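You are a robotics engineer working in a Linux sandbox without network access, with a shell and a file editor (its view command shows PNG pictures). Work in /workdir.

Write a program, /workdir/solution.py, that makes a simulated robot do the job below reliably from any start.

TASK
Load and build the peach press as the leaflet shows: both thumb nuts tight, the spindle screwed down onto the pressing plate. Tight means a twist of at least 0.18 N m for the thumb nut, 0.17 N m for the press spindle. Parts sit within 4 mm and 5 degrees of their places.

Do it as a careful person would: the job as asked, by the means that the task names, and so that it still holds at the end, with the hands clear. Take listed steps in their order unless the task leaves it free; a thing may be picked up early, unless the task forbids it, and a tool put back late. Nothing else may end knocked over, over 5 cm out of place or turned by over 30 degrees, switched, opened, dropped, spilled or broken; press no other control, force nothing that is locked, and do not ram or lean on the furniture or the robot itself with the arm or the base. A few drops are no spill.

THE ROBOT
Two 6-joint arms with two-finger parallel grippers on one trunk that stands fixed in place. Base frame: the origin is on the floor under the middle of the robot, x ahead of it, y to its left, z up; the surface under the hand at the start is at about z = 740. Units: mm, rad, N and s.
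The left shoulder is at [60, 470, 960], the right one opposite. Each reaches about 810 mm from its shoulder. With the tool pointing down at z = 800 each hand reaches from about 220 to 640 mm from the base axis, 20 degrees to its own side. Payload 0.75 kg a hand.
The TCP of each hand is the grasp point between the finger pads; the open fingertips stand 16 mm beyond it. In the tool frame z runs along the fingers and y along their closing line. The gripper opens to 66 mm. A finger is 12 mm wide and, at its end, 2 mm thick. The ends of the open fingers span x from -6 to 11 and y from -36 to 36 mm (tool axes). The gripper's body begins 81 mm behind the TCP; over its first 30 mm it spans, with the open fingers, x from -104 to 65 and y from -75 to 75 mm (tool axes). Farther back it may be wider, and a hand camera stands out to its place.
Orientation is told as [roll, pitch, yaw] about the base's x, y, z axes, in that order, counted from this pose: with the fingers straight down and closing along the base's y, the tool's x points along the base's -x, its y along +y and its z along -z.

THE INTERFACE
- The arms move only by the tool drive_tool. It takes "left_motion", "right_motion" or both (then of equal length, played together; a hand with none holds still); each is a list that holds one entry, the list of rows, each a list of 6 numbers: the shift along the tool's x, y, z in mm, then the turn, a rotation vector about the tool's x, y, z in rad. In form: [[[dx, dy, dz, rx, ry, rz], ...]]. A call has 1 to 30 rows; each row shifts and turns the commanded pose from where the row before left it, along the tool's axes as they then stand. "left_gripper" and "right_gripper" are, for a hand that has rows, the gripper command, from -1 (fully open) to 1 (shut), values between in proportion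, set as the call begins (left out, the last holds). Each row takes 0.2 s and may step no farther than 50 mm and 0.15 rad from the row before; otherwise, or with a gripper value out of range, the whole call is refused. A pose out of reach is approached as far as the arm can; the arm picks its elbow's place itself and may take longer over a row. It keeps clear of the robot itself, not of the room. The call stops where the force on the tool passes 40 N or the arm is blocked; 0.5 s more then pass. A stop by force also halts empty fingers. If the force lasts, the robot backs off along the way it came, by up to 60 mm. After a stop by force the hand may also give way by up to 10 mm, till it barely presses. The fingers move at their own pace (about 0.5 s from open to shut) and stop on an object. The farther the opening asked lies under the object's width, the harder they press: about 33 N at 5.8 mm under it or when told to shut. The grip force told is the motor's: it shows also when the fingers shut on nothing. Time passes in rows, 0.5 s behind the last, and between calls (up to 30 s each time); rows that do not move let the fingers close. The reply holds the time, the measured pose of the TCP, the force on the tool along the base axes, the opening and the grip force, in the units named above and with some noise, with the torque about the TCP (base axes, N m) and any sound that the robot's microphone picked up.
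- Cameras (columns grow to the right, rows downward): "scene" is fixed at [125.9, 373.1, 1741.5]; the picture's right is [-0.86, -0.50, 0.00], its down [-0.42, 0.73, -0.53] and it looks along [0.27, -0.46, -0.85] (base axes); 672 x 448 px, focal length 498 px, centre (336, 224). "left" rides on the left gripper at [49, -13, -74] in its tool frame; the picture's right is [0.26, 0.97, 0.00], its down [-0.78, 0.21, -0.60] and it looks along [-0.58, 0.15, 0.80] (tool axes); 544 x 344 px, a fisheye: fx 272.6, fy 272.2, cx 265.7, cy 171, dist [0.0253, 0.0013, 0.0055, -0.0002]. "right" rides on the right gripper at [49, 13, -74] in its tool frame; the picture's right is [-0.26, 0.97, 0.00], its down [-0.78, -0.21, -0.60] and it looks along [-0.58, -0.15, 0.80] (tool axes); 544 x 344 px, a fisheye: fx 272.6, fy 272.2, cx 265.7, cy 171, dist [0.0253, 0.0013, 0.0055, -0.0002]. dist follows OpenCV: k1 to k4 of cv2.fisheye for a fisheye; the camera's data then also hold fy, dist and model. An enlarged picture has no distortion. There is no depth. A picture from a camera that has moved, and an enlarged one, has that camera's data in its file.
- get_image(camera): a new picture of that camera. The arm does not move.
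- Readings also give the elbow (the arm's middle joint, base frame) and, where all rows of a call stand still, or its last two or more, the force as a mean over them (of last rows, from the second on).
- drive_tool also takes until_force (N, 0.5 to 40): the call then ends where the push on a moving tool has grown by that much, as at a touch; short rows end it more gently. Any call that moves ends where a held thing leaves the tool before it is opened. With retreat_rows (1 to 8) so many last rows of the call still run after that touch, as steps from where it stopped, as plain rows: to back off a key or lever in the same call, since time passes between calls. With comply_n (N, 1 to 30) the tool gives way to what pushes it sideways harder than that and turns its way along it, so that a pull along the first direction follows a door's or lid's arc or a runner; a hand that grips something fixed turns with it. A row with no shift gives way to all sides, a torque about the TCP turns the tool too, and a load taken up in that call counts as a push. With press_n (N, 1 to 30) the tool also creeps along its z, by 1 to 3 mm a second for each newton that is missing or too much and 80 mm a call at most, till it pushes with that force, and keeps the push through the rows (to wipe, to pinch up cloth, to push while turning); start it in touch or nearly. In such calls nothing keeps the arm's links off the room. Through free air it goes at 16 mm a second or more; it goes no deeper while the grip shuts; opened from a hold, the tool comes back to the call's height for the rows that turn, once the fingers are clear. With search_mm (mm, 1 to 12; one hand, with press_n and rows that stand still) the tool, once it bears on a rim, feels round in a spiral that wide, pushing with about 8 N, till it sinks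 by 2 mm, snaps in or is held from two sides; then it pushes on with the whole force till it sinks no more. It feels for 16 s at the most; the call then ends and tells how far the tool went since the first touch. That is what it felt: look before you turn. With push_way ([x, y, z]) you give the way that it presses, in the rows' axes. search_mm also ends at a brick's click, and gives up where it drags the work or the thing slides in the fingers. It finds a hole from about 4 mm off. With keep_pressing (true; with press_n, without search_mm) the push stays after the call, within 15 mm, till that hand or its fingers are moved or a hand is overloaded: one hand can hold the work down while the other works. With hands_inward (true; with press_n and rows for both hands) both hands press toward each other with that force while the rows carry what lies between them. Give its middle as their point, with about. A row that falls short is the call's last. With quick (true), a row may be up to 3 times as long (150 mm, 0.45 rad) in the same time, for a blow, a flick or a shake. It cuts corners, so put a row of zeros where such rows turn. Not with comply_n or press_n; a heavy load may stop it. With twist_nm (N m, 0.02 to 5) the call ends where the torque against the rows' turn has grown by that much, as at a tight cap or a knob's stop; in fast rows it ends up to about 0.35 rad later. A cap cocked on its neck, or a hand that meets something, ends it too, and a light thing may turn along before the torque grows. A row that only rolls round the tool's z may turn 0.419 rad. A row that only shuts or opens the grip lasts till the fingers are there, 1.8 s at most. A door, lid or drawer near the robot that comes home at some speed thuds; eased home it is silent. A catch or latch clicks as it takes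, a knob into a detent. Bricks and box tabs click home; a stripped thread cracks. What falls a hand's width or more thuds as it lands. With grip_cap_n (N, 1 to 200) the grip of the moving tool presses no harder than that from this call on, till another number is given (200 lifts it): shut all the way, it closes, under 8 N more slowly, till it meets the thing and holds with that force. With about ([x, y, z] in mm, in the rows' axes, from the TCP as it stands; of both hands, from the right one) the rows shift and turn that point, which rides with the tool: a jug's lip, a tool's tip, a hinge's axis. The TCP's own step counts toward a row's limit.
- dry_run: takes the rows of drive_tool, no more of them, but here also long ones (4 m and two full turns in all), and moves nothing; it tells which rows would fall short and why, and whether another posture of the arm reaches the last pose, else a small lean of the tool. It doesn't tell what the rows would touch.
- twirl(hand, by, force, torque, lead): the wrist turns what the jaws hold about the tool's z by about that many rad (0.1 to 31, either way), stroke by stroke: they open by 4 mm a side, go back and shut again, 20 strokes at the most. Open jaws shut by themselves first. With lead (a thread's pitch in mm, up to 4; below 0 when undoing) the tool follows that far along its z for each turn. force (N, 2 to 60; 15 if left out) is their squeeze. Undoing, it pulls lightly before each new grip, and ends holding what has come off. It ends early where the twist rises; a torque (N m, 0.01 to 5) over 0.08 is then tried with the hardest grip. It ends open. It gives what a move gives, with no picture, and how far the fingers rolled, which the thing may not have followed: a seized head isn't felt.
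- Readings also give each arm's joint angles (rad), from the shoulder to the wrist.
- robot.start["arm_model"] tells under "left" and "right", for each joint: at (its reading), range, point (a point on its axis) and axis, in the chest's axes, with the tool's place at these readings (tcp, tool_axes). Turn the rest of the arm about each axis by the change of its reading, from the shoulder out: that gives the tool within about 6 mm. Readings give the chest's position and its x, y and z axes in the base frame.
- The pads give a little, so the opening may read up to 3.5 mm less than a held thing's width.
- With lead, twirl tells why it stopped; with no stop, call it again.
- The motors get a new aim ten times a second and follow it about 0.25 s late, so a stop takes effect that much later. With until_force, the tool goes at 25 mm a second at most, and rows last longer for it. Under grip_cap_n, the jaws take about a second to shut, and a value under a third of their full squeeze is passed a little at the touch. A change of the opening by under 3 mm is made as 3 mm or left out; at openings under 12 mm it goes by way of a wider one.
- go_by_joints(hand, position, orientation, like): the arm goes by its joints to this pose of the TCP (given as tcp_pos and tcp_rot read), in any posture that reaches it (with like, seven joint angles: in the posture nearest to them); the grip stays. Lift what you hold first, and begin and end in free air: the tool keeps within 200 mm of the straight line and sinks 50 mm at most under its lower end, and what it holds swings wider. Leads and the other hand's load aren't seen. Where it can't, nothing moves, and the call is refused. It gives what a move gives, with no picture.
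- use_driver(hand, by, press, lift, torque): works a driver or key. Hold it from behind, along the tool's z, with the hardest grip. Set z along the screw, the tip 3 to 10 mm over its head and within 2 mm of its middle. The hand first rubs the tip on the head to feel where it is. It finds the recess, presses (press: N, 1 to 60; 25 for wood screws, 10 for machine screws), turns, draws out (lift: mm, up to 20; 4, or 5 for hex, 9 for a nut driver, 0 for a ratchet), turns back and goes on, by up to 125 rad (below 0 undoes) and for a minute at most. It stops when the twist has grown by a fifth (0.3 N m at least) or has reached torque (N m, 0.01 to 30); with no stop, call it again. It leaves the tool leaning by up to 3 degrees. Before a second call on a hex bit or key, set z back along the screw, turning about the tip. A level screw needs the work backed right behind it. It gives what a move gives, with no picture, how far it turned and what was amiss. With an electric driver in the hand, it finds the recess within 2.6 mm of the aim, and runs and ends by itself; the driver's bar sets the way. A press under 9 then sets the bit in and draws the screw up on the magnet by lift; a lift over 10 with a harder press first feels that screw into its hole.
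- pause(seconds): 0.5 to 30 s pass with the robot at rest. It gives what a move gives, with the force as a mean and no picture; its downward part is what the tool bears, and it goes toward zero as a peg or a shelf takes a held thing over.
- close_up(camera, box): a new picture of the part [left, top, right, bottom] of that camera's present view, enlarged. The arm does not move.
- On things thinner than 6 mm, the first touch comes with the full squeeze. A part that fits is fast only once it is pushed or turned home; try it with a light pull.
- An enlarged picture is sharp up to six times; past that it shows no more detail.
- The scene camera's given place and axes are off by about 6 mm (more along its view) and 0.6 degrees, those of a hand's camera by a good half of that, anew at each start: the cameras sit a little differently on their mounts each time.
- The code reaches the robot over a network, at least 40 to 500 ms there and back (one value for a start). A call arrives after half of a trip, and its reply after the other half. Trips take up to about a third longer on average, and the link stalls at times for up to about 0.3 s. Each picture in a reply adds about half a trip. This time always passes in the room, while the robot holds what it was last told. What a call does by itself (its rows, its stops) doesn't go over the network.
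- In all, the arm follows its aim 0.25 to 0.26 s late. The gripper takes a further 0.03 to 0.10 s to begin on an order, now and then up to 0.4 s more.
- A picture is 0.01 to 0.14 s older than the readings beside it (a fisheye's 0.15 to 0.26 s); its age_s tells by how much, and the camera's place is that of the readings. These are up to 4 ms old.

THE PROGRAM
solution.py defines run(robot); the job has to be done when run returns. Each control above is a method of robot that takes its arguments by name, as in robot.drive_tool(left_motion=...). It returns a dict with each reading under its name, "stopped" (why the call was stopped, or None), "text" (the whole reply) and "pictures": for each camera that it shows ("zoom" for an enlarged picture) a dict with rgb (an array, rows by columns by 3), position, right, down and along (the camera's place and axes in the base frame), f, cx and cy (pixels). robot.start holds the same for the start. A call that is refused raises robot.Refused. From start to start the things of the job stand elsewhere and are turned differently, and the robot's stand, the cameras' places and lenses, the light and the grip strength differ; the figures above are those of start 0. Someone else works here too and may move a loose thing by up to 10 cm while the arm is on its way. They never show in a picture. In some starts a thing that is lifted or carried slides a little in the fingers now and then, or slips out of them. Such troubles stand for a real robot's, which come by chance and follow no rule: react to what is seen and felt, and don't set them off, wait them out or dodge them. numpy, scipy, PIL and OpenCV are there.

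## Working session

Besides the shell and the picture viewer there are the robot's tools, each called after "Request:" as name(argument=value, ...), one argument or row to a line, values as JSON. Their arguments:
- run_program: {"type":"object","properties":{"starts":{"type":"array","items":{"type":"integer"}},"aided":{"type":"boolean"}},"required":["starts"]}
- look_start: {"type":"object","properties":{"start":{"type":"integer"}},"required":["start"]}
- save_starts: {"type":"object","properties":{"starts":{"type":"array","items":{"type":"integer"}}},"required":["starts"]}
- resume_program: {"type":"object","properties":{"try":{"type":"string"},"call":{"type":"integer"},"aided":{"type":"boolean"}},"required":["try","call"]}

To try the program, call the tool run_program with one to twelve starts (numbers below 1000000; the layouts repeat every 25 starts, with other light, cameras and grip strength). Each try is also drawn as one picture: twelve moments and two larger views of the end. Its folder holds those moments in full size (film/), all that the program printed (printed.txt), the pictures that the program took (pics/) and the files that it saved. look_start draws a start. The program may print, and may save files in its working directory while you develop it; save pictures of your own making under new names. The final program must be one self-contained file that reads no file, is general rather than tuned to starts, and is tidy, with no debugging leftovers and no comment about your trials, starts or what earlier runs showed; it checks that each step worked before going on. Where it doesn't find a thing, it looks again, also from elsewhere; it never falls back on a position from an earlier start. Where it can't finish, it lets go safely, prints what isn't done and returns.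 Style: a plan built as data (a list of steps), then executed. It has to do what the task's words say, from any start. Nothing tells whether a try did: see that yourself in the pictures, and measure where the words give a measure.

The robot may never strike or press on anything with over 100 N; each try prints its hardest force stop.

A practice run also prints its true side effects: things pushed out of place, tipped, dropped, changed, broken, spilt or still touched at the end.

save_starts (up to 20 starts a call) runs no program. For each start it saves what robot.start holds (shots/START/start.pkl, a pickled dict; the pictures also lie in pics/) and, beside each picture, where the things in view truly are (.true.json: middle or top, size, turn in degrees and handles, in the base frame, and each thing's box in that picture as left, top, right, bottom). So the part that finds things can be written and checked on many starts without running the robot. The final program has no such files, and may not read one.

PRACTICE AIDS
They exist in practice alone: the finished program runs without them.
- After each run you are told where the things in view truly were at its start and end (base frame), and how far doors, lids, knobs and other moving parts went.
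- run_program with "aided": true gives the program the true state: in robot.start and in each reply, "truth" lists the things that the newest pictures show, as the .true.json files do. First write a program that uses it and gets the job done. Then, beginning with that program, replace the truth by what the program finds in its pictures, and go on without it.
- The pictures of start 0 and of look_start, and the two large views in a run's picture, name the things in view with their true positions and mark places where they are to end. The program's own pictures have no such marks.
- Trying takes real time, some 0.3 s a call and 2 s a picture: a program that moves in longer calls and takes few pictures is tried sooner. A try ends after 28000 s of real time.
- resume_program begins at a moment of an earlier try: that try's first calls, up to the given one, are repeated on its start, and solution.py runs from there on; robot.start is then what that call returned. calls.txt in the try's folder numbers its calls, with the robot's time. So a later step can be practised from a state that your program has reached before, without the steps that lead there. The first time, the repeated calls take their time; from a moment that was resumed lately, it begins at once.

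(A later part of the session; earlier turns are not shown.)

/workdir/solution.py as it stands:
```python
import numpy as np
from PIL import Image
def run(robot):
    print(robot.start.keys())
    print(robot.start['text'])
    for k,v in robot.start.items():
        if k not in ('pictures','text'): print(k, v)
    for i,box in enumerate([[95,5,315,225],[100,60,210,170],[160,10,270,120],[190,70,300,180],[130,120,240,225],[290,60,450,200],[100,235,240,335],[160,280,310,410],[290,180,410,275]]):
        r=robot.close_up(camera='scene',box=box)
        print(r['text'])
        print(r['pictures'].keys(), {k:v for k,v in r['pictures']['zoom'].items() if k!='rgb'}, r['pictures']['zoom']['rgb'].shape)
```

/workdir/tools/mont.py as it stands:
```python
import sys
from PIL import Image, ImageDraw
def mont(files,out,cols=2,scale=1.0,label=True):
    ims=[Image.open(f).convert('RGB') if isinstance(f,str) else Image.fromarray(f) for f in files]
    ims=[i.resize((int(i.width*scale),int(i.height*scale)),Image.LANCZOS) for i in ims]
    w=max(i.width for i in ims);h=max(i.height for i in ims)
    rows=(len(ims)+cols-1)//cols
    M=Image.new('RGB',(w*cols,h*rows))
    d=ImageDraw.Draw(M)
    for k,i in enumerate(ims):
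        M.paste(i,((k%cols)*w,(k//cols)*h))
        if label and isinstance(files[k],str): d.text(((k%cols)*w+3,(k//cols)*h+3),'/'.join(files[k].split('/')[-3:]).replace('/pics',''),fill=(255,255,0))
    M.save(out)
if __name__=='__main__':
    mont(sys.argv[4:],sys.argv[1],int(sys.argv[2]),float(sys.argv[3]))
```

View /workdir/tmp/m.png

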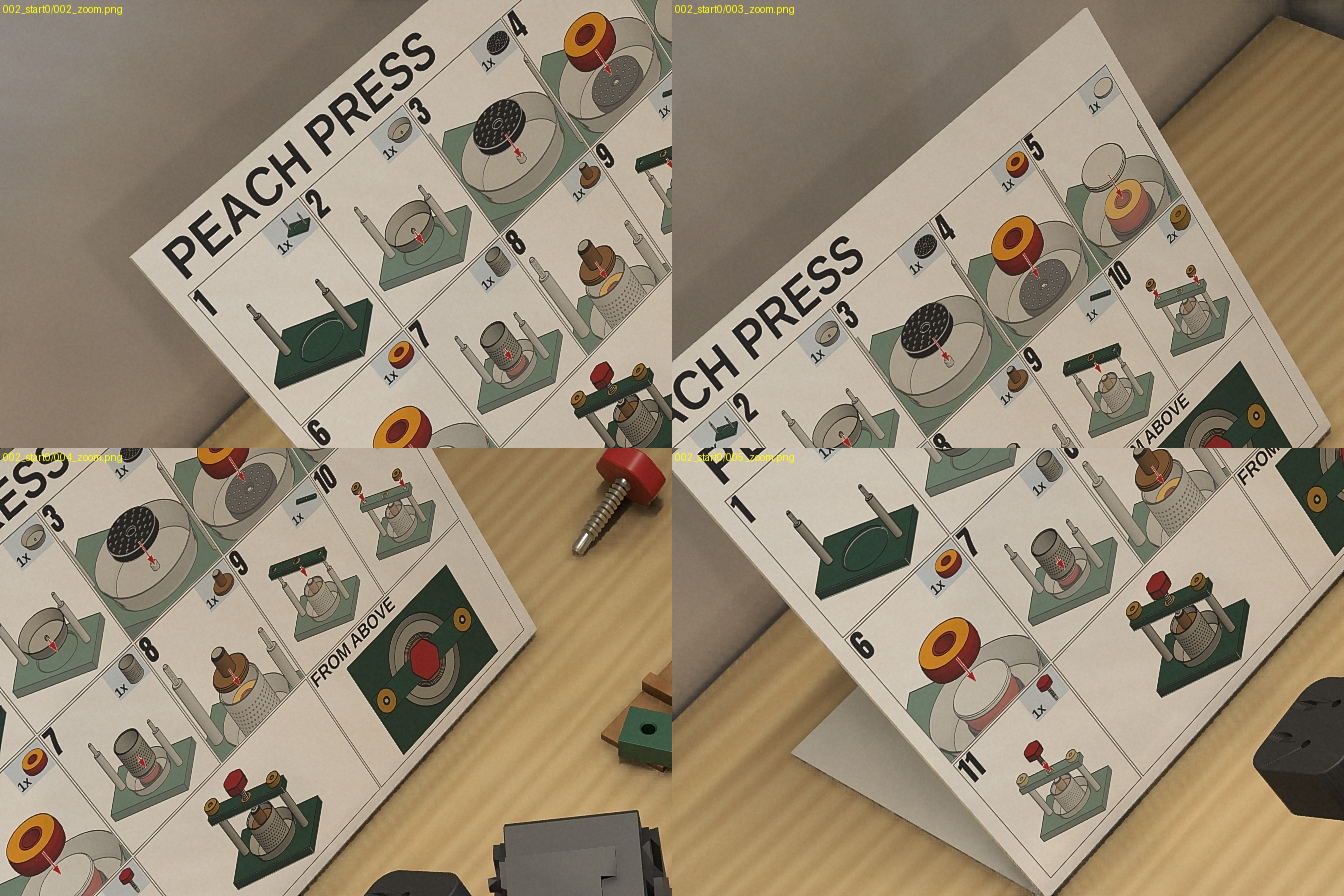

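View /workdir/tmp/m2.png

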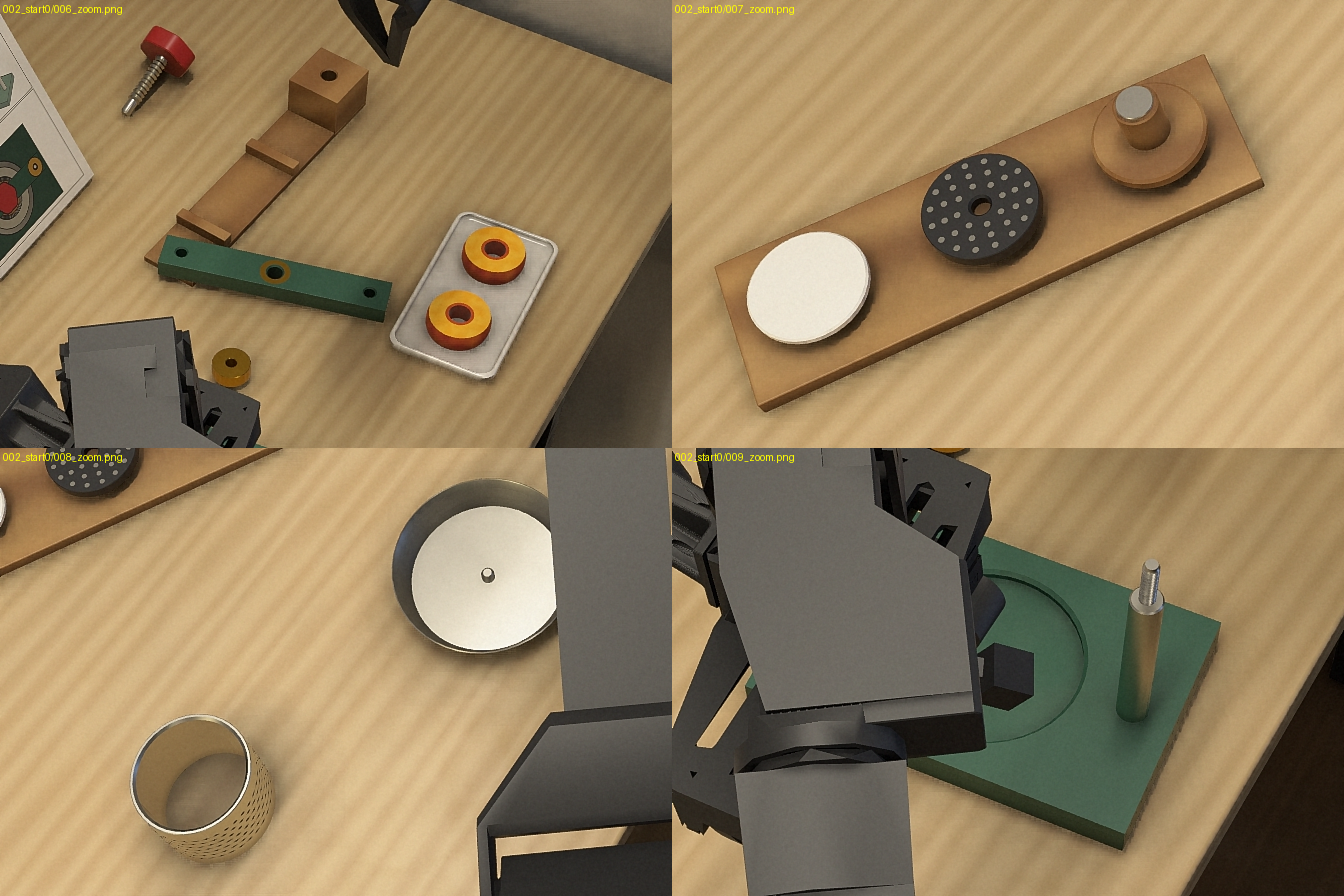

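```bash
cd /workdir && python3 tools/mont.py tmp/m.png 3 0.9 shots/{0,1,2,3,4,5,6,7,8}/pics/000_scene.png; python3 tools/mont.py tmp/m2.png 3 0.9 shots/{9,10,11,12,13,14,15,16,17}/pics/000_scene.png
python3 - <<'EOF'
import pickle, json, glob
for s in range(20):
    th={}
    allt=[]
    for c in ('scene','left','right'):
        for t in json.load(open(f'shots/{s}/pics/000_{c}.true.json'))['things']:
            key=(t['name'],tuple(t['centre']))
            th[key]=t
    print(s, ' | '.join(f"{t['name'].split()[-1] if t['name'].split()[-1]!='plate' else t['name'].split()[0]} {[int(v) for v in t['centre']]} y{int(t['yaw'])}"+(f" t{t['tilt']}" if t['tilt'] else '') for k,t in sorted(th.items())))
EOF
```

```text
0 bar [523, -391, 752] y16 t2 | divider [725, 224, 762] y-122 | drain [681, 151, 764] y-122 | dish [377, -464, 744] y-87 | pan [427, 89, 753] y-103 | ring [375, -426, 752] y-87 | ring [379, -502, 752] y-87 | board [681, 151, 750] y-122 | base [418, -176, 811] y6 | sleeve [486, 281, 773] y105 | spindle [729, -533, 756] y26 t71 | pressing [636, 79, 779] y-122 | rest [593, -490, 760] y-95 | nut [508, -296, 748] y1
1 bar [407, -239, 748] y136 | divider [551, 302, 762] y-96 | drain [542, 218, 764] y-96 | dish [314, -302, 744] y-106 | pan [359, 92, 753] y58 | ring [303, -339, 752] y-106 | ring [325, -266, 752] y-106 | board [542, 218, 750] y-96 | base [546, -41, 811] y-94 | sleeve [383, 446, 773] y-23 | spindle [566, -496, 756] y87 t71 | pressing [532, 133, 779] y-96 | rest [557, -310, 760] y-90 | nut [640, -299, 748] y-99 | nut [663, -116, 748] y118
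2 bar [564, -2, 748] y69 | divider [531, 374, 762] y-66 | drain [566, 297, 764] y-66 | dish [291, -249, 744] y-106 | pan [249, 397, 753] y-165 | ring [280, -285, 752] y-106 | ring [301, -212, 752] y-106 | board [566, 297, 750] y-66 | base [379, -16, 811] y135 | sleeve [402, 361, 773] y-64 | spindle [423, -357, 756] y98 t71 | pressing [601, 219, 779] y-66 | rest [507, -310, 760] y-90 | nut [395, -460, 748] y73 | nut [596, -243, 748] y31
3 bar [584, -100, 748] y-83 | divider [565, 339, 762] y-106 | drain [541, 257, 764] y-106 | dish [281, -341, 744] y-57 | pan [347, 135, 753] y-53 | ring [260, -309, 752] y-57 | ring [302, -373, 752] y-57 | base [375, -105, 811] y-73 | sleeve [328, 329, 773] y61 | spindle [449, -286, 756] y102 t71 | pressing [517, 176, 779] y-106 | rest [507, -360, 760] y-90 | nut [238, -40, 748] y82 | nut [669, -239, 748] y-50
4 bar [605, -364, 763] y-123 t10 | divider [467, 356, 762] y-72 | drain [493, 275, 764] y-72 | dish [273, -402, 744] y-96 | pan [307, 330, 753] y11 | leaflet [745, 15, 873] y-94 | ring [269, -440, 752] y-96 | ring [277, -364, 752] y-96 | board [493, 275, 750] y-72 | base [467, -108, 811] y178 | sleeve [358, 85, 773] y-165 | spindle [398, -516, 756] y-175 t71 | pressing [520, 194, 779] y-72 | rest [581, -361, 760] y-73 | nut [265, -232, 748] y-10 | nut [449, -355, 748] y-141
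5 bar [420, -260, 748] y-96 | divider [516, 365, 762] y-99 | drain [503, 281, 764] y-99 | dish [296, -358, 744] y-125 | pan [307, 171, 753] y-99 | leaflet [713, 75, 873] y-91 | ring [275, -389, 752] y-125 | ring [318, -326, 752] y-125 | board [503, 281, 750] y-99 | base [355, -33, 811] y40 | sleeve [326, 341, 773] y-24 | spindle [657, -333, 756] y176 t71 | pressing [489, 197, 779] y-99 | rest [507, -310, 760] y-90 | nut [418, -408, 748] y101 | nut [561, -22, 748] y170
6 bar [501, -279, 752] y124 t3 | divider [599, 362, 762] y-107 | drain [574, 281, 764] y-107 | dish [318, -263, 744] y-84 | pan [417, 200, 753] y-80 | ring [314, -225, 752] y-84 | ring [322, -300, 752] y-84 | board [574, 281, 750] y-107 | base [511, 11, 811] y83 | sleeve [421, 443, 773] y161 | spindle [358, -404, 756] y178 t71 | pressing [548, 200, 779] y-107 | rest [563, -351, 760] y-92 | nut [446, -476, 748] y153 | nut [740, -402, 748] y16
7 bar [701, -293, 748] y83 | divider [585, 246, 762] y-68 | drain [617, 167, 764] y-68 | dish [461, -292, 744] y-89 | pan [399, 158, 753] y126 | ring [461, -330, 752] y-89 | ring [461, -254, 752] y-89 | base [437, -96, 811] y173 | sleeve [420, 294, 773] y109 | spindle [572, -459, 756] y95 t71 | pressing [649, 88, 779] y-68 | rest [605, -344, 760] y-82 | nut [347, -264, 748] y49 | nut [740, -420, 748] y-82
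8 bar [390, -34, 748] y103 | divider [595, 414, 762] y-94 | drain [589, 329, 764] y-94 | dish [344, -332, 744] y-87 | pan [358, 231, 753] y175 | ring [342, -294, 752] y-87 | ring [346, -370, 752] y-87 | base [542, 21, 811] y72 | sleeve [480, 259, 773] y-32 | spindle [493, -172, 756] y165 t71 | pressing [583, 245, 779] y-94 | nut [339, -173, 748] y25 | nut [536, -410, 748] y-137
9 bar [582, -521, 748] y-93 | divider [584, 307, 762] y-93 | drain [580, 222, 764] y-93 | dish [272, -342, 744] y-90 | pan [405, 147, 753] y8 | leaflet [746, -60, 873] y-90 | ring [272, -380, 752] y-90 | ring [272, -304, 752] y-90 | board [580, 222, 750] y-93 | base [314, -12, 811] y-1 | sleeve [454, 312, 773] y-27 | spindle [405, -243, 756] y-124 t71 | pressing [575, 137, 779] y-93 | rest [507, -360, 760] y-90 | nut [290, -161, 748] y-47 | nut [554, -114, 748] y-108
10 bar [606, -96, 748] y119 | divider [525, 346, 762] y-106 | drain [502, 264, 764] y-106 | dish [297, -407, 744] y-88 | pan [280, 102, 753] y177 | leaflet [781, -60, 873] y-90 | ring [296, -369, 752] y-88 | ring [298, -445, 752] y-88 | board [502, 264, 750] y-106 | base [329, -138, 811] y-143 | sleeve [278, 243, 773] y-175 | spindle [605, -366, 758] y52 t76 | pressing [478, 182, 779] y-106 | rest [600, -315, 760] y-79 | nut [414, -308, 748] y8 | nut [506, -306, 748] y48
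11 bar [399, -272, 753] y-77 t3 | divider [589, 199, 762] y-104 | drain [568, 116, 764] y-104 | dish [373, -419, 744] y-98 | pan [411, 76, 753] y-161 | ring [368, -456, 752] y-98 | ring [378, -381, 752] y-98 | board [568, 116, 750] y-104 | base [572, -145, 811] y-104 | sleeve [503, 360, 773] y-75 | spindle [457, -575, 756] y-48 t71 | pressing [547, 34, 779] y-104 | rest [557, -410, 760] y-90 | nut [361, -571, 748] y7 | nut [433, -92, 748] y-147
12 bar [306, -446, 753] y67 t23 | divider [579, 344, 762] y-89 | drain [581, 259, 764] y-89 | dish [369, -438, 744] y-115 | pan [352, 47, 753] y-5 | ring [353, -473, 752] y-115 | ring [385, -404, 752] y-115 | board [581, 259, 750] y-89 | base [308, -139, 811] y175 | sleeve [297, 332, 773] y2 | spindle [589, -280, 756] y148 t71 | pressing [582, 174, 779] y-89 | nut [542, -40, 748] y-129 | nut [618, -93, 748] y-64
13 bar [624, -294, 758] y159 t13 | divider [574, 304, 762] y-86 | drain [579, 219, 764] y-86 | dish [303, -324, 744] y-95 | pan [375, 265, 753] y115 | ring [300, -362, 752] y-95 | ring [306, -286, 752] y-95 | board [579, 219, 750] y-86 | base [402, 21, 811] y-167 | sleeve [381, 401, 773] y-90 | spindle [308, -488, 756] y-32 t71 | pressing [585, 135, 779] y-86 | nut [461, -290, 748] y-56 | nut [508, -108, 748] y40
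14 bar [435, -370, 748] y-77 | divider [536, 392, 762] y-93 | drain [532, 307, 764] y-93 | dish [337, -310, 744] y-90 | pan [346, 168, 753] y134 | ring [337, -348, 752] y-90 | ring [337, -272, 752] y-90 | board [532, 307, 750] y-93 | base [551, -25, 811] y-112 | sleeve [335, 333, 773] y-101 | spindle [624, -290, 771] y117 t90 | pressing [528, 223, 779] y-93 | rest [612, -332, 760] y-93 | nut [253, -322, 748] y-33 | nut [322, -453, 748] y-42
15 bar [303, -423, 748] y163 | divider [444, 352, 762] y-88 | drain [448, 267, 764] y-88 | dish [238, -278, 744] y-103 | pan [263, 205, 753] y179 | leaflet [692, 65, 873] y-84 | ring [229, -315, 752] y-103 | ring [247, -241, 752] y-103 | board [448, 267, 750] y-88 | base [432, -6, 811] y-39 | sleeve [308, 387, 773] y-177 | spindle [705, -362, 756] y-14 t71 | pressing [451, 182, 779] y-88 | rest [457, -310, 760] y-90 | nut [277, -123, 748] y104 | nut [363, -387, 748] y84
16 bar [348, -391, 752] y52 t17 | divider [638, 391, 762] y-118 | drain [598, 315, 764] y-118 | dish [310, -298, 744] y-105 | pan [414, 207, 753] y25 | ring [300, -335, 752] y-105 | ring [319, -261, 752] y-105 | board [598, 315, 750] y-118 | base [489, -26, 811] y81 | sleeve [397, 402, 773] y-177 | spindle [657, -380, 756] y7 t71 | pressing [559, 240, 779] y-118 | rest [557, -310, 760] y-90 | nut [363, -75, 748] y-122 | nut [611, 50, 748] y153
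17 bar [513, -335, 758] y-169 t25 | divider [508, 320, 762] y-93 | drain [504, 235, 764] y-93 | dish [276, -396, 744] y-79 | pan [300, 84, 753] y-47 | ring [268, -359, 752] y-79 | ring [283, -433, 752] y-79 | board [504, 235, 750] y-93 | base [543, -23, 811] y104 | sleeve [401, 383, 773] y174 | spindle [666, -518, 756] y-134 t71 | pressing [500, 150, 779] y-93 | rest [434, -400, 760] y-100 | nut [309, -147, 748] y90 | nut [375, -127, 748] y161
18 bar [503, -416, 748] y-109 | divider [510, 157, 762] y-84 | drain [519, 73, 764] y-84 | dish [391, -452, 744] y-92 | pan [370, -265, 753] y-18 | ring [390, -489, 752] y-92 | ring [393, -414, 752] y-92 | board [519, 73, 750] y-84 | base [635, -190, 811] y-158 | sleeve [398, 265, 773] y-144 | spindle [385, -622, 756] y-147 t71 | pressing [528, -12, 779] y-84 | rest [607, -460, 760] y-90 | nut [369, -121, 748] y146 | nut [667, -499, 748] y66
19 bar [658, -95, 748] y119 | divider [551, 386, 762] y-69 | drain [582, 307, 764] y-69 | dish [404, -210, 744] y-86 | pan [372, 234, 753] y-98 | ring [401, -172, 752] y-86 | ring [406, -248, 752] y-86 | base [406, 2, 811] y-37 | sleeve [339, 391, 773] y-137 | spindle [741, -304, 756] y-42 t71 | pressing [612, 227, 779] y-69 | rest [544, -289, 760] y-100 | nut [446, -343, 748] y50 | nut [627, -174, 748] y70
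```

View /workdir/tmp/m.png

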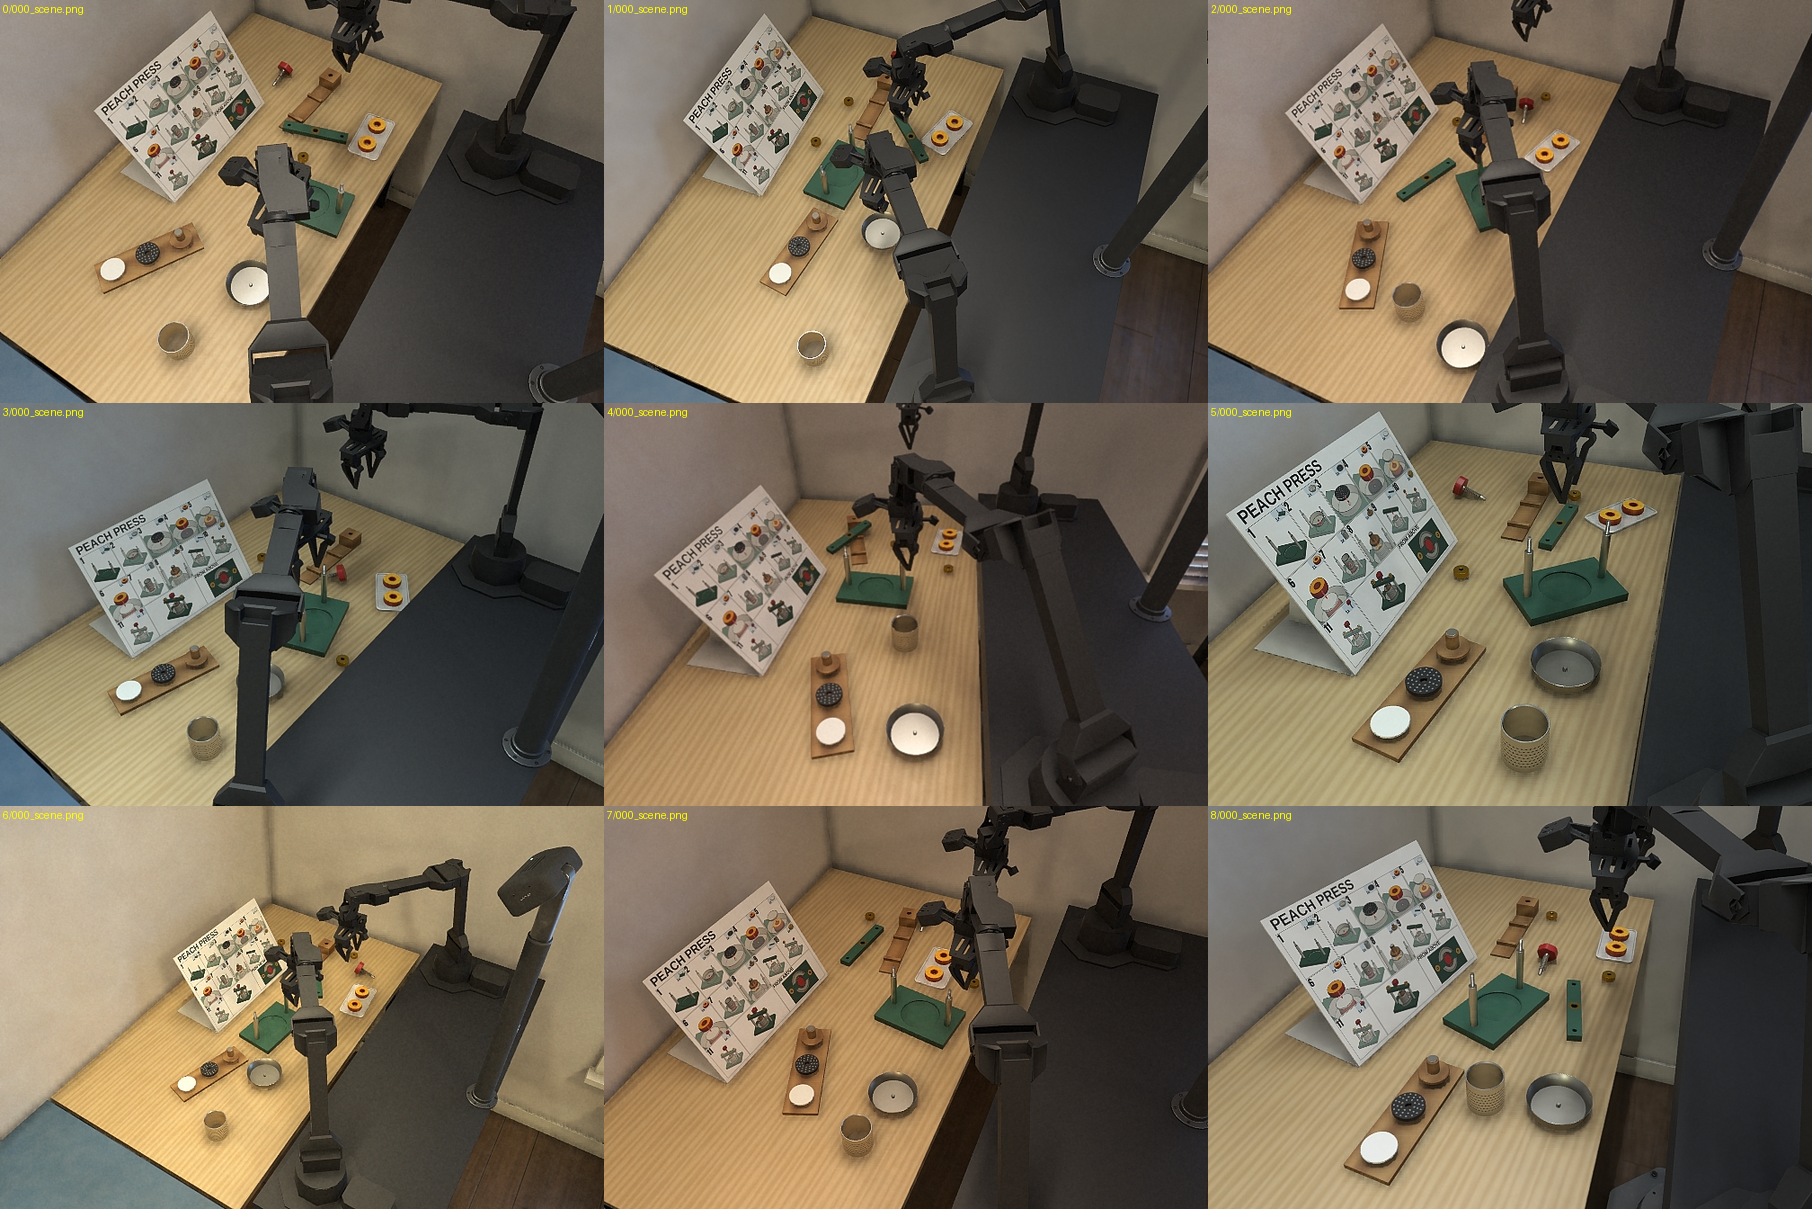

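View /workdir/tmp/m2.png

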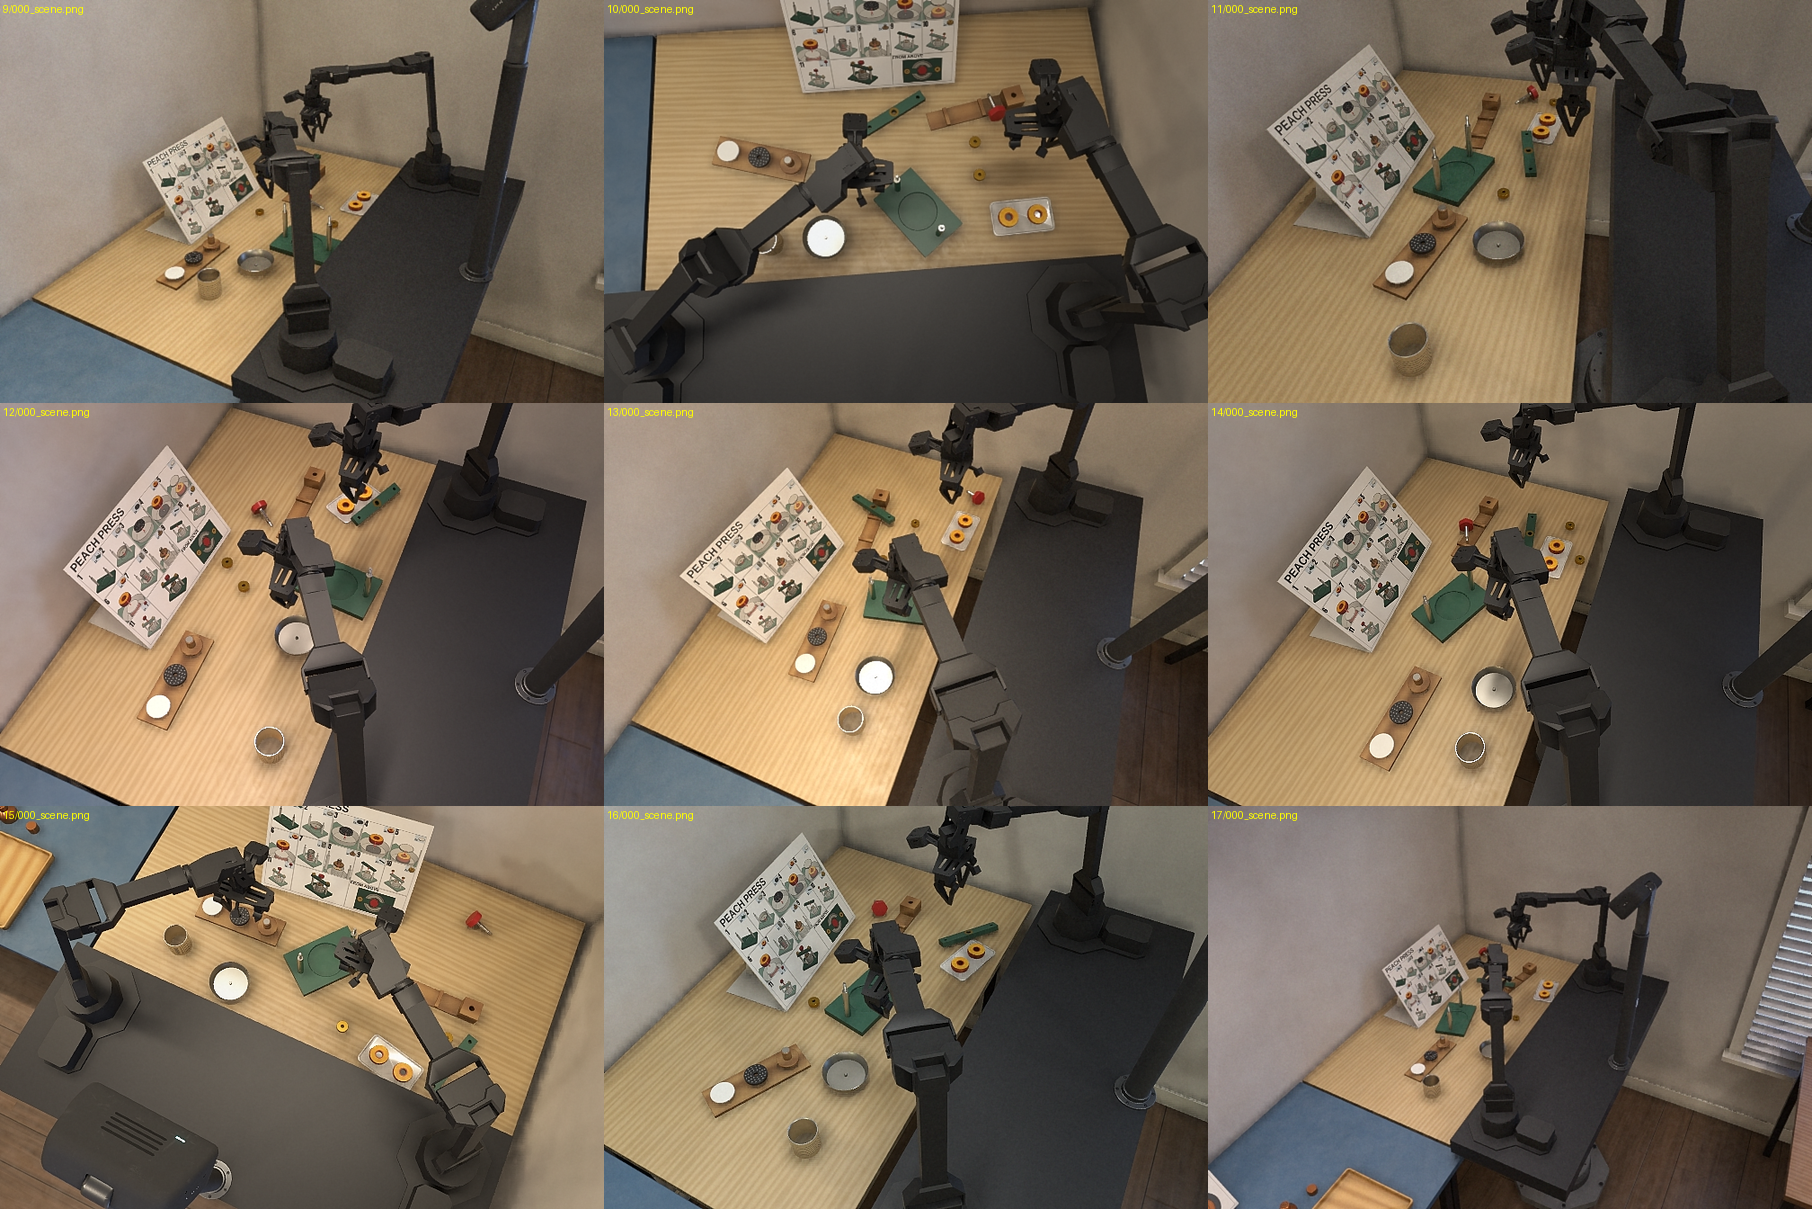

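```bash
cd /workdir && mkdir -p src exp
cat > exp/lib0.py <<'EOF'
import numpy as np, pickle, time
from scipy.spatial.transform import Rotation as Rot
R0=np.diag([-1.,1,-1])
def rot(v): return Rot.from_rotvec(v).as_matrix()
def rvec(R): return Rot.from_matrix(R).as_rotvec()
def R_of(rpy): return Rot.from_euler('xyz',rpy).as_matrix()@R0
def rpy_of(R): return Rot.from_matrix(R@R0).as_euler('xyz')
def Rz(a): return rot([0,0,a])
def tool_R(az,tilt,spin=0.):
    # leans so that the fingers point towards azimuth az
    return Rz(az)@rot([0,-tilt,0])@R0@Rz(spin)
SH={'left':np.array([60,470,960.]),'right':np.array([60,-470,960.])}
class Bot:
    def __init__(s,robot):
        s.r=robot; s.last=robot.start; s.log=[]
        s.cmd={h:s.pose(h) for h in SH}
    def pose(s,h): return np.array(s.last[h+'_tcp_pos'],float),R_of(s.last[h+'_tcp_rot'])
    def call(s,name,**k):
        t=time.time()
        r=getattr(s.r,name)(**k)
        if 'left_tcp_pos' in r: s.last=r
        s.dt=time.time()-t
        return r
    def rows(s,h,p,R,step=25,astep=0.1):
        p0,Ra=s.cmd[h]; w=rvec(Ra.T@R)
        n=int(max(1,np.ceil(np.linalg.norm(p-p0)/step),np.ceil(np.linalg.norm(w)/astep)))
        rows=[]
        for i in range(n):
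            Ri=Ra@rot(w*i/n)
            rows.append([float(x) for x in (*(Ri.T@(p-p0)/n),*(w/n))])
        return rows
    def move(s,h,p,R=None,step=25,astep=0.1,grip=None,still=0,**k):
        p=np.array(p,float); R=s.cmd[h][1] if R is None else R
        rows=s.rows(h,p,R,step,astep)+[[0.]*6]*still
        for i in range(0,len(rows),30):
            a={h+'_motion':[rows[i:i+30]]}
            if grip is not None: a[h+'_gripper']=grip
            r=s.call('drive_tool',**a,**k)
            if r['stopped']:
                print('STOPPED',r['stopped']); s.cmd[h]=s.pose(h); return r
        s.cmd[h]=(p,R)
        return r
    def joints(s,h,p,R,like=None):
        k={} if like is None else {'like':list(map(float,like))}
        r=s.call('go_by_joints',hand=h,position=[float(x) for x in p],orientation=[float(x) for x in rpy_of(R)],**k)
        s.cmd[h]=(np.array(p,float),R)
        return r
    def err(s,h):
        p,R=s.pose(h); c,Rc=s.cmd[h]
        return f"{h} t={s.last['t']} pos {p} dev {np.round(p-c,1)} rotdev {np.round(np.degrees(rvec(R@Rc.T)),2)} F {s.last[h+'_ft_force']} T {s.last[h+'_ft_torque']} open {s.last[h+'_opening']} gf {s.last[h+'_grasp_force']} dt {s.dt:.1f}"
    def snap(s,cam,tag,box=None):
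        r=s.call('get_image',camera=cam) if box is None else s.call('close_up',camera=cam,box=[int(b) for b in box])
        pic=list(r['pictures'].values())[0]
        s.log.append(dict(tag=tag,cam=cam,box=box,pic=pic,read={k:v for k,v in s.last.items() if k not in('pictures','text','arm_model')},truth=r.get('truth')))
        return pic
    def save(s): pickle.dump(s.log,open('log.pkl','wb'))
EOF
cat > exp/e1.py <<'EOF'
def run(robot):
    b=Bot(robot)
    p,R=b.pose('right')
    r=b.move('right',p+[0,0,-50]); print(r.keys(), r['pictures'].keys()); print(r['text']); print(b.err('right'))
    r=b.call('pause',seconds=1); print(r['text']);print(b.err('right'))
    for i in range(3):
        r=b.move('right',b.cmd['right'][0]); print(b.err('right'))
    for d in ([1,0,0],[1,0,0],[1,0,0],[1,0,0],[-1,0,0],[-1,0,0],[-1,0,0],[-1,0,0],[0,0,1],[0,0,1],[0,0,1],[0,0,1],[0,1,0],[0,1,0],[0,1,0],[0,100,0],[0,-100,0],[100,0,0],[-100,0,0],[0,0,100],[0,0,-100]):
        r=b.move('right',b.cmd['right'][0]+d); print(d,b.err('right'))
    r=b.call('get_image',camera='right'); print(r.keys(), r['text'], b.dt, {k:v for k,v in r['pictures']['right'].items() if k!='rgb'})
    r=b.call('close_up',camera='right',box=[0,0,544,344]); print(r.keys(), r['text'], b.dt, {k:v for k,v in r['pictures']['zoom'].items() if k!='rgb'},r['pictures']['zoom']['rgb'].shape)
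    r=b.call('close_up',camera='right',box=[150,50,400,200]); print(r.keys(), r['text'], b.dt, {k:v for k,v in r['pictures']['zoom'].items() if k!='rgb'},r['pictures']['zoom']['rgb'].shape)
    r=b.call('dry_run',right_motion=[[[-300,0,0,0,0,0]]]); print(r)
    r=b.joints('right',[450,-300,1000],tool_R(0.3,0)); print(r['text'],b.err('right'))
    r=b.move('right',b.cmd['right'][0]); print(b.err('right'))
    r=b.move('right',b.cmd['right'][0],grip=1); print(b.err('right'))
    b.snap('right','closed')
    b.snap('right','closed',[150,20,400,180])
    r=b.move('right',b.cmd['right'][0],grip=0); print(b.err('right'))
    b.snap('right','half')
EOF
cat exp/lib0.py exp/e1.py > solution.py
```

```text
(no output)
```

Request:
run_program(
  starts=[0],
)

```text
start 0: the program ran to its end; ended at 39 s after 37 calls; force stops 0; side effects: none; picture: runs/003_start0/film.png
truly, at the start (base frame, mm): press base middle [418.0, -176.0, 811.0], turned 6.0 degrees; juice pan middle [427.0, 89.0, 753.0], turned -103.0 degrees; drain plate middle [681.0, 151.0, 764.0], turned -122.0 degrees; press sleeve middle [486.0, 281.0, 773.0], turned 105.0 degrees; peach ring middle [375.0, -426.0, 752.0], turned -87.0 degrees; divider plate middle [725.0, 224.0, 762.0], turned -122.0 degrees; peach ring middle [379.0, -502.0, 752.0], turned -87.0 degrees; pressing plate middle [636.0, 79.0, 779.0], turned -122.0 degrees; cross bar middle [523.0, -391.0, 752.0], turned 16.0 degrees; thumb nut middle [508.0, -296.0, 748.0], turned 1.0 degrees; press spindle middle [729.0, -533.0, 756.0], turned 26.0 degrees; fruit dish middle [377.0, -464.0, 744.0], turned -87.0 degrees; spindle rest middle [593.0, -490.0, 760.0], turned -95.0 degrees; plate board middle [681.0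, 151.0, 750.0], turned -122.0 degrees
truly, at the end (base frame, mm): press base middle [418.0, -176.0, 811.0], turned 6.0 degrees; juice pan middle [427.0, 89.0, 753.0], turned -103.0 degrees; drain plate middle [681.0, 151.0, 764.0], turned -122.0 degrees; press sleeve middle [486.0, 281.0, 773.0], turned 105.0 degrees; peach ring middle [375.0, -426.0, 752.0], turned -87.0 degrees; divider plate middle [725.0, 224.0, 762.0], turned -122.0 degrees; peach ring middle [379.0, -502.0, 752.0], turned -87.0 degrees; pressing plate middle [636.0, 79.0, 779.0], turned -122.0 degrees; cross bar middle [523.0, -391.0, 752.0], turned 16.0 degrees; thumb nut middle [508.0, -296.0, 748.0], turned 1.0 degrees; press spindle middle [729.0, -533.0, 756.0], turned 26.0 degrees; fruit dish middle [377.0, -464.0, 744.0], turned -87.0 degrees; spindle rest middle [593.0, -490.0, 760.0], turned -95.0 degrees; leaflet middle [817.0, -213.0, 873.0], turned -91.0 degrees; plate board middle [681.0, 151.0, 750.0], turned -122.0 degrees
055, -0.0002]), 'model': 'fisheye', 'age_s': 0.209}
dict_keys(['stopped', 'text', '0.47 times; it has an f, cx and cy of its own', 'pictures']) 0.47 times; it has an f, cx and cy of its own 0.797640323638916 {'position': array([ 378. , -352.1, 1103.8]), 'right': array([ 0.253 ,  0.9674, -0.0143]), 'down': array([ 0.7924, -0.1987,  0.5768]), 'along': array([ 0.555 , -0.1572, -0.8168]), 'f': 126.9, 'cx': 271.8, 'cy': 271.8, 'age_s': 0.192} (544, 544, 3)
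dict_keys(['stopped', 'text', '1.90 times; it has an f, cx and cy of its own', 'pictures']) 1.90 times; it has an f, cx and cy of its own 0.8119604587554932 {'position': array([ 378. , -352.1, 1103.8]), 'right': array([ 0.2529,  0.9674, -0.0143]), 'down': array([ 0.7924, -0.1987,  0.5768]), 'along': array([ 0.555 , -0.1572, -0.8168]), 'f': 516.7, 'cx': 248.4, 'cy': 375.2, 'age_s': 0.195} (544, 544, 3)
{'stopped': None, 'text': 'right hand would fall short: row 1 (row 1: the arm is stretched; short by 137.0 mm and 0.0 rad; no clear posture reaches the last pose from here)', 'right hand would fall short': 'row 1 (row 1: the arm is stretched; short by 137.0 mm and 0.0 rad; no clear posture reaches the last pose from here)', 'pictures': {}}
t: 33.5
left_tcp_pos: [353.3, 25.2, 1007.9]
left_tcp_rot: [0.012, 0.009, -0.002]
left_ft_force: [-0.3, 0.0, -0.5]
left_ft_torque: [0.0, 0.02, 0.01]
left_opening: 66.0
left_grasp_force: 0.1
left_joint angles: [0.988, 0.716, 0.0, 0.653, 0.0, 1.789, 0.984]
left_elbow: [192.9, 268.0, 1147.0]
right_tcp_pos: [446.5, -303.4, 994.7]
right_tcp_rot: [-0.004, 0.026, 0.291]
right_ft_force: [-8.0, -2.6, -2.3]
right_ft_torque: [-0.09, 0.2, 0.0]
right_opening: 66.0
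right_grasp_force: 0.1
right_joint angles: [0.407, 0.241, 0.0, 1.473, 0.0, 1.456, 0.115]
right_elbow: [179.1, -419.1, 1237.0]
chest position: [0.1, -0.1, 960.1]
chest axes: [[1.0, 0.0, 0.0], [0.0, 1.0, 0.0], [0.0, 0.0, 1.0]] right t=33.5 pos [ 446.5 -303.4  994.7] dev [-3.5 -3.4 -5.3] rotdev [-0.65  1.36 -0.51] F [-8.0, -2.6, -2.3] T [-0.09, 0.2, 0.0] open 66.0 gf 0.1 dt 0.5
right t=34.5 pos [ 447.9 -302.3  994.3] dev [-2.1 -2.3 -5.7] rotdev [-0.46  1.12 -0.29] F [-4.1, -1.0, 0.0] T [-0.13, 0.19, 0.0] open 66.0 gf 0.1 dt 0.5
right t=35.9 pos [ 448.1 -302.1  994.4] dev [-1.9 -2.1 -5.6] rotdev [-0.43  1.01 -0.17] F [-5.5, -3.4, -2.0] T [0.03, -0.12, 0.03] open 0.0 gf 26.0 dt 0.6
right t=38.0 pos [ 448.4 -301.8  994.6] dev [-1.6 -1.8 -5.4] rotdev [-0.43  1.01 -0.17] F [-7.1, -2.0, -2.1] T [-0.02, -0.08, 0.02] open 33.0 gf 0.1 dt 0.5
```

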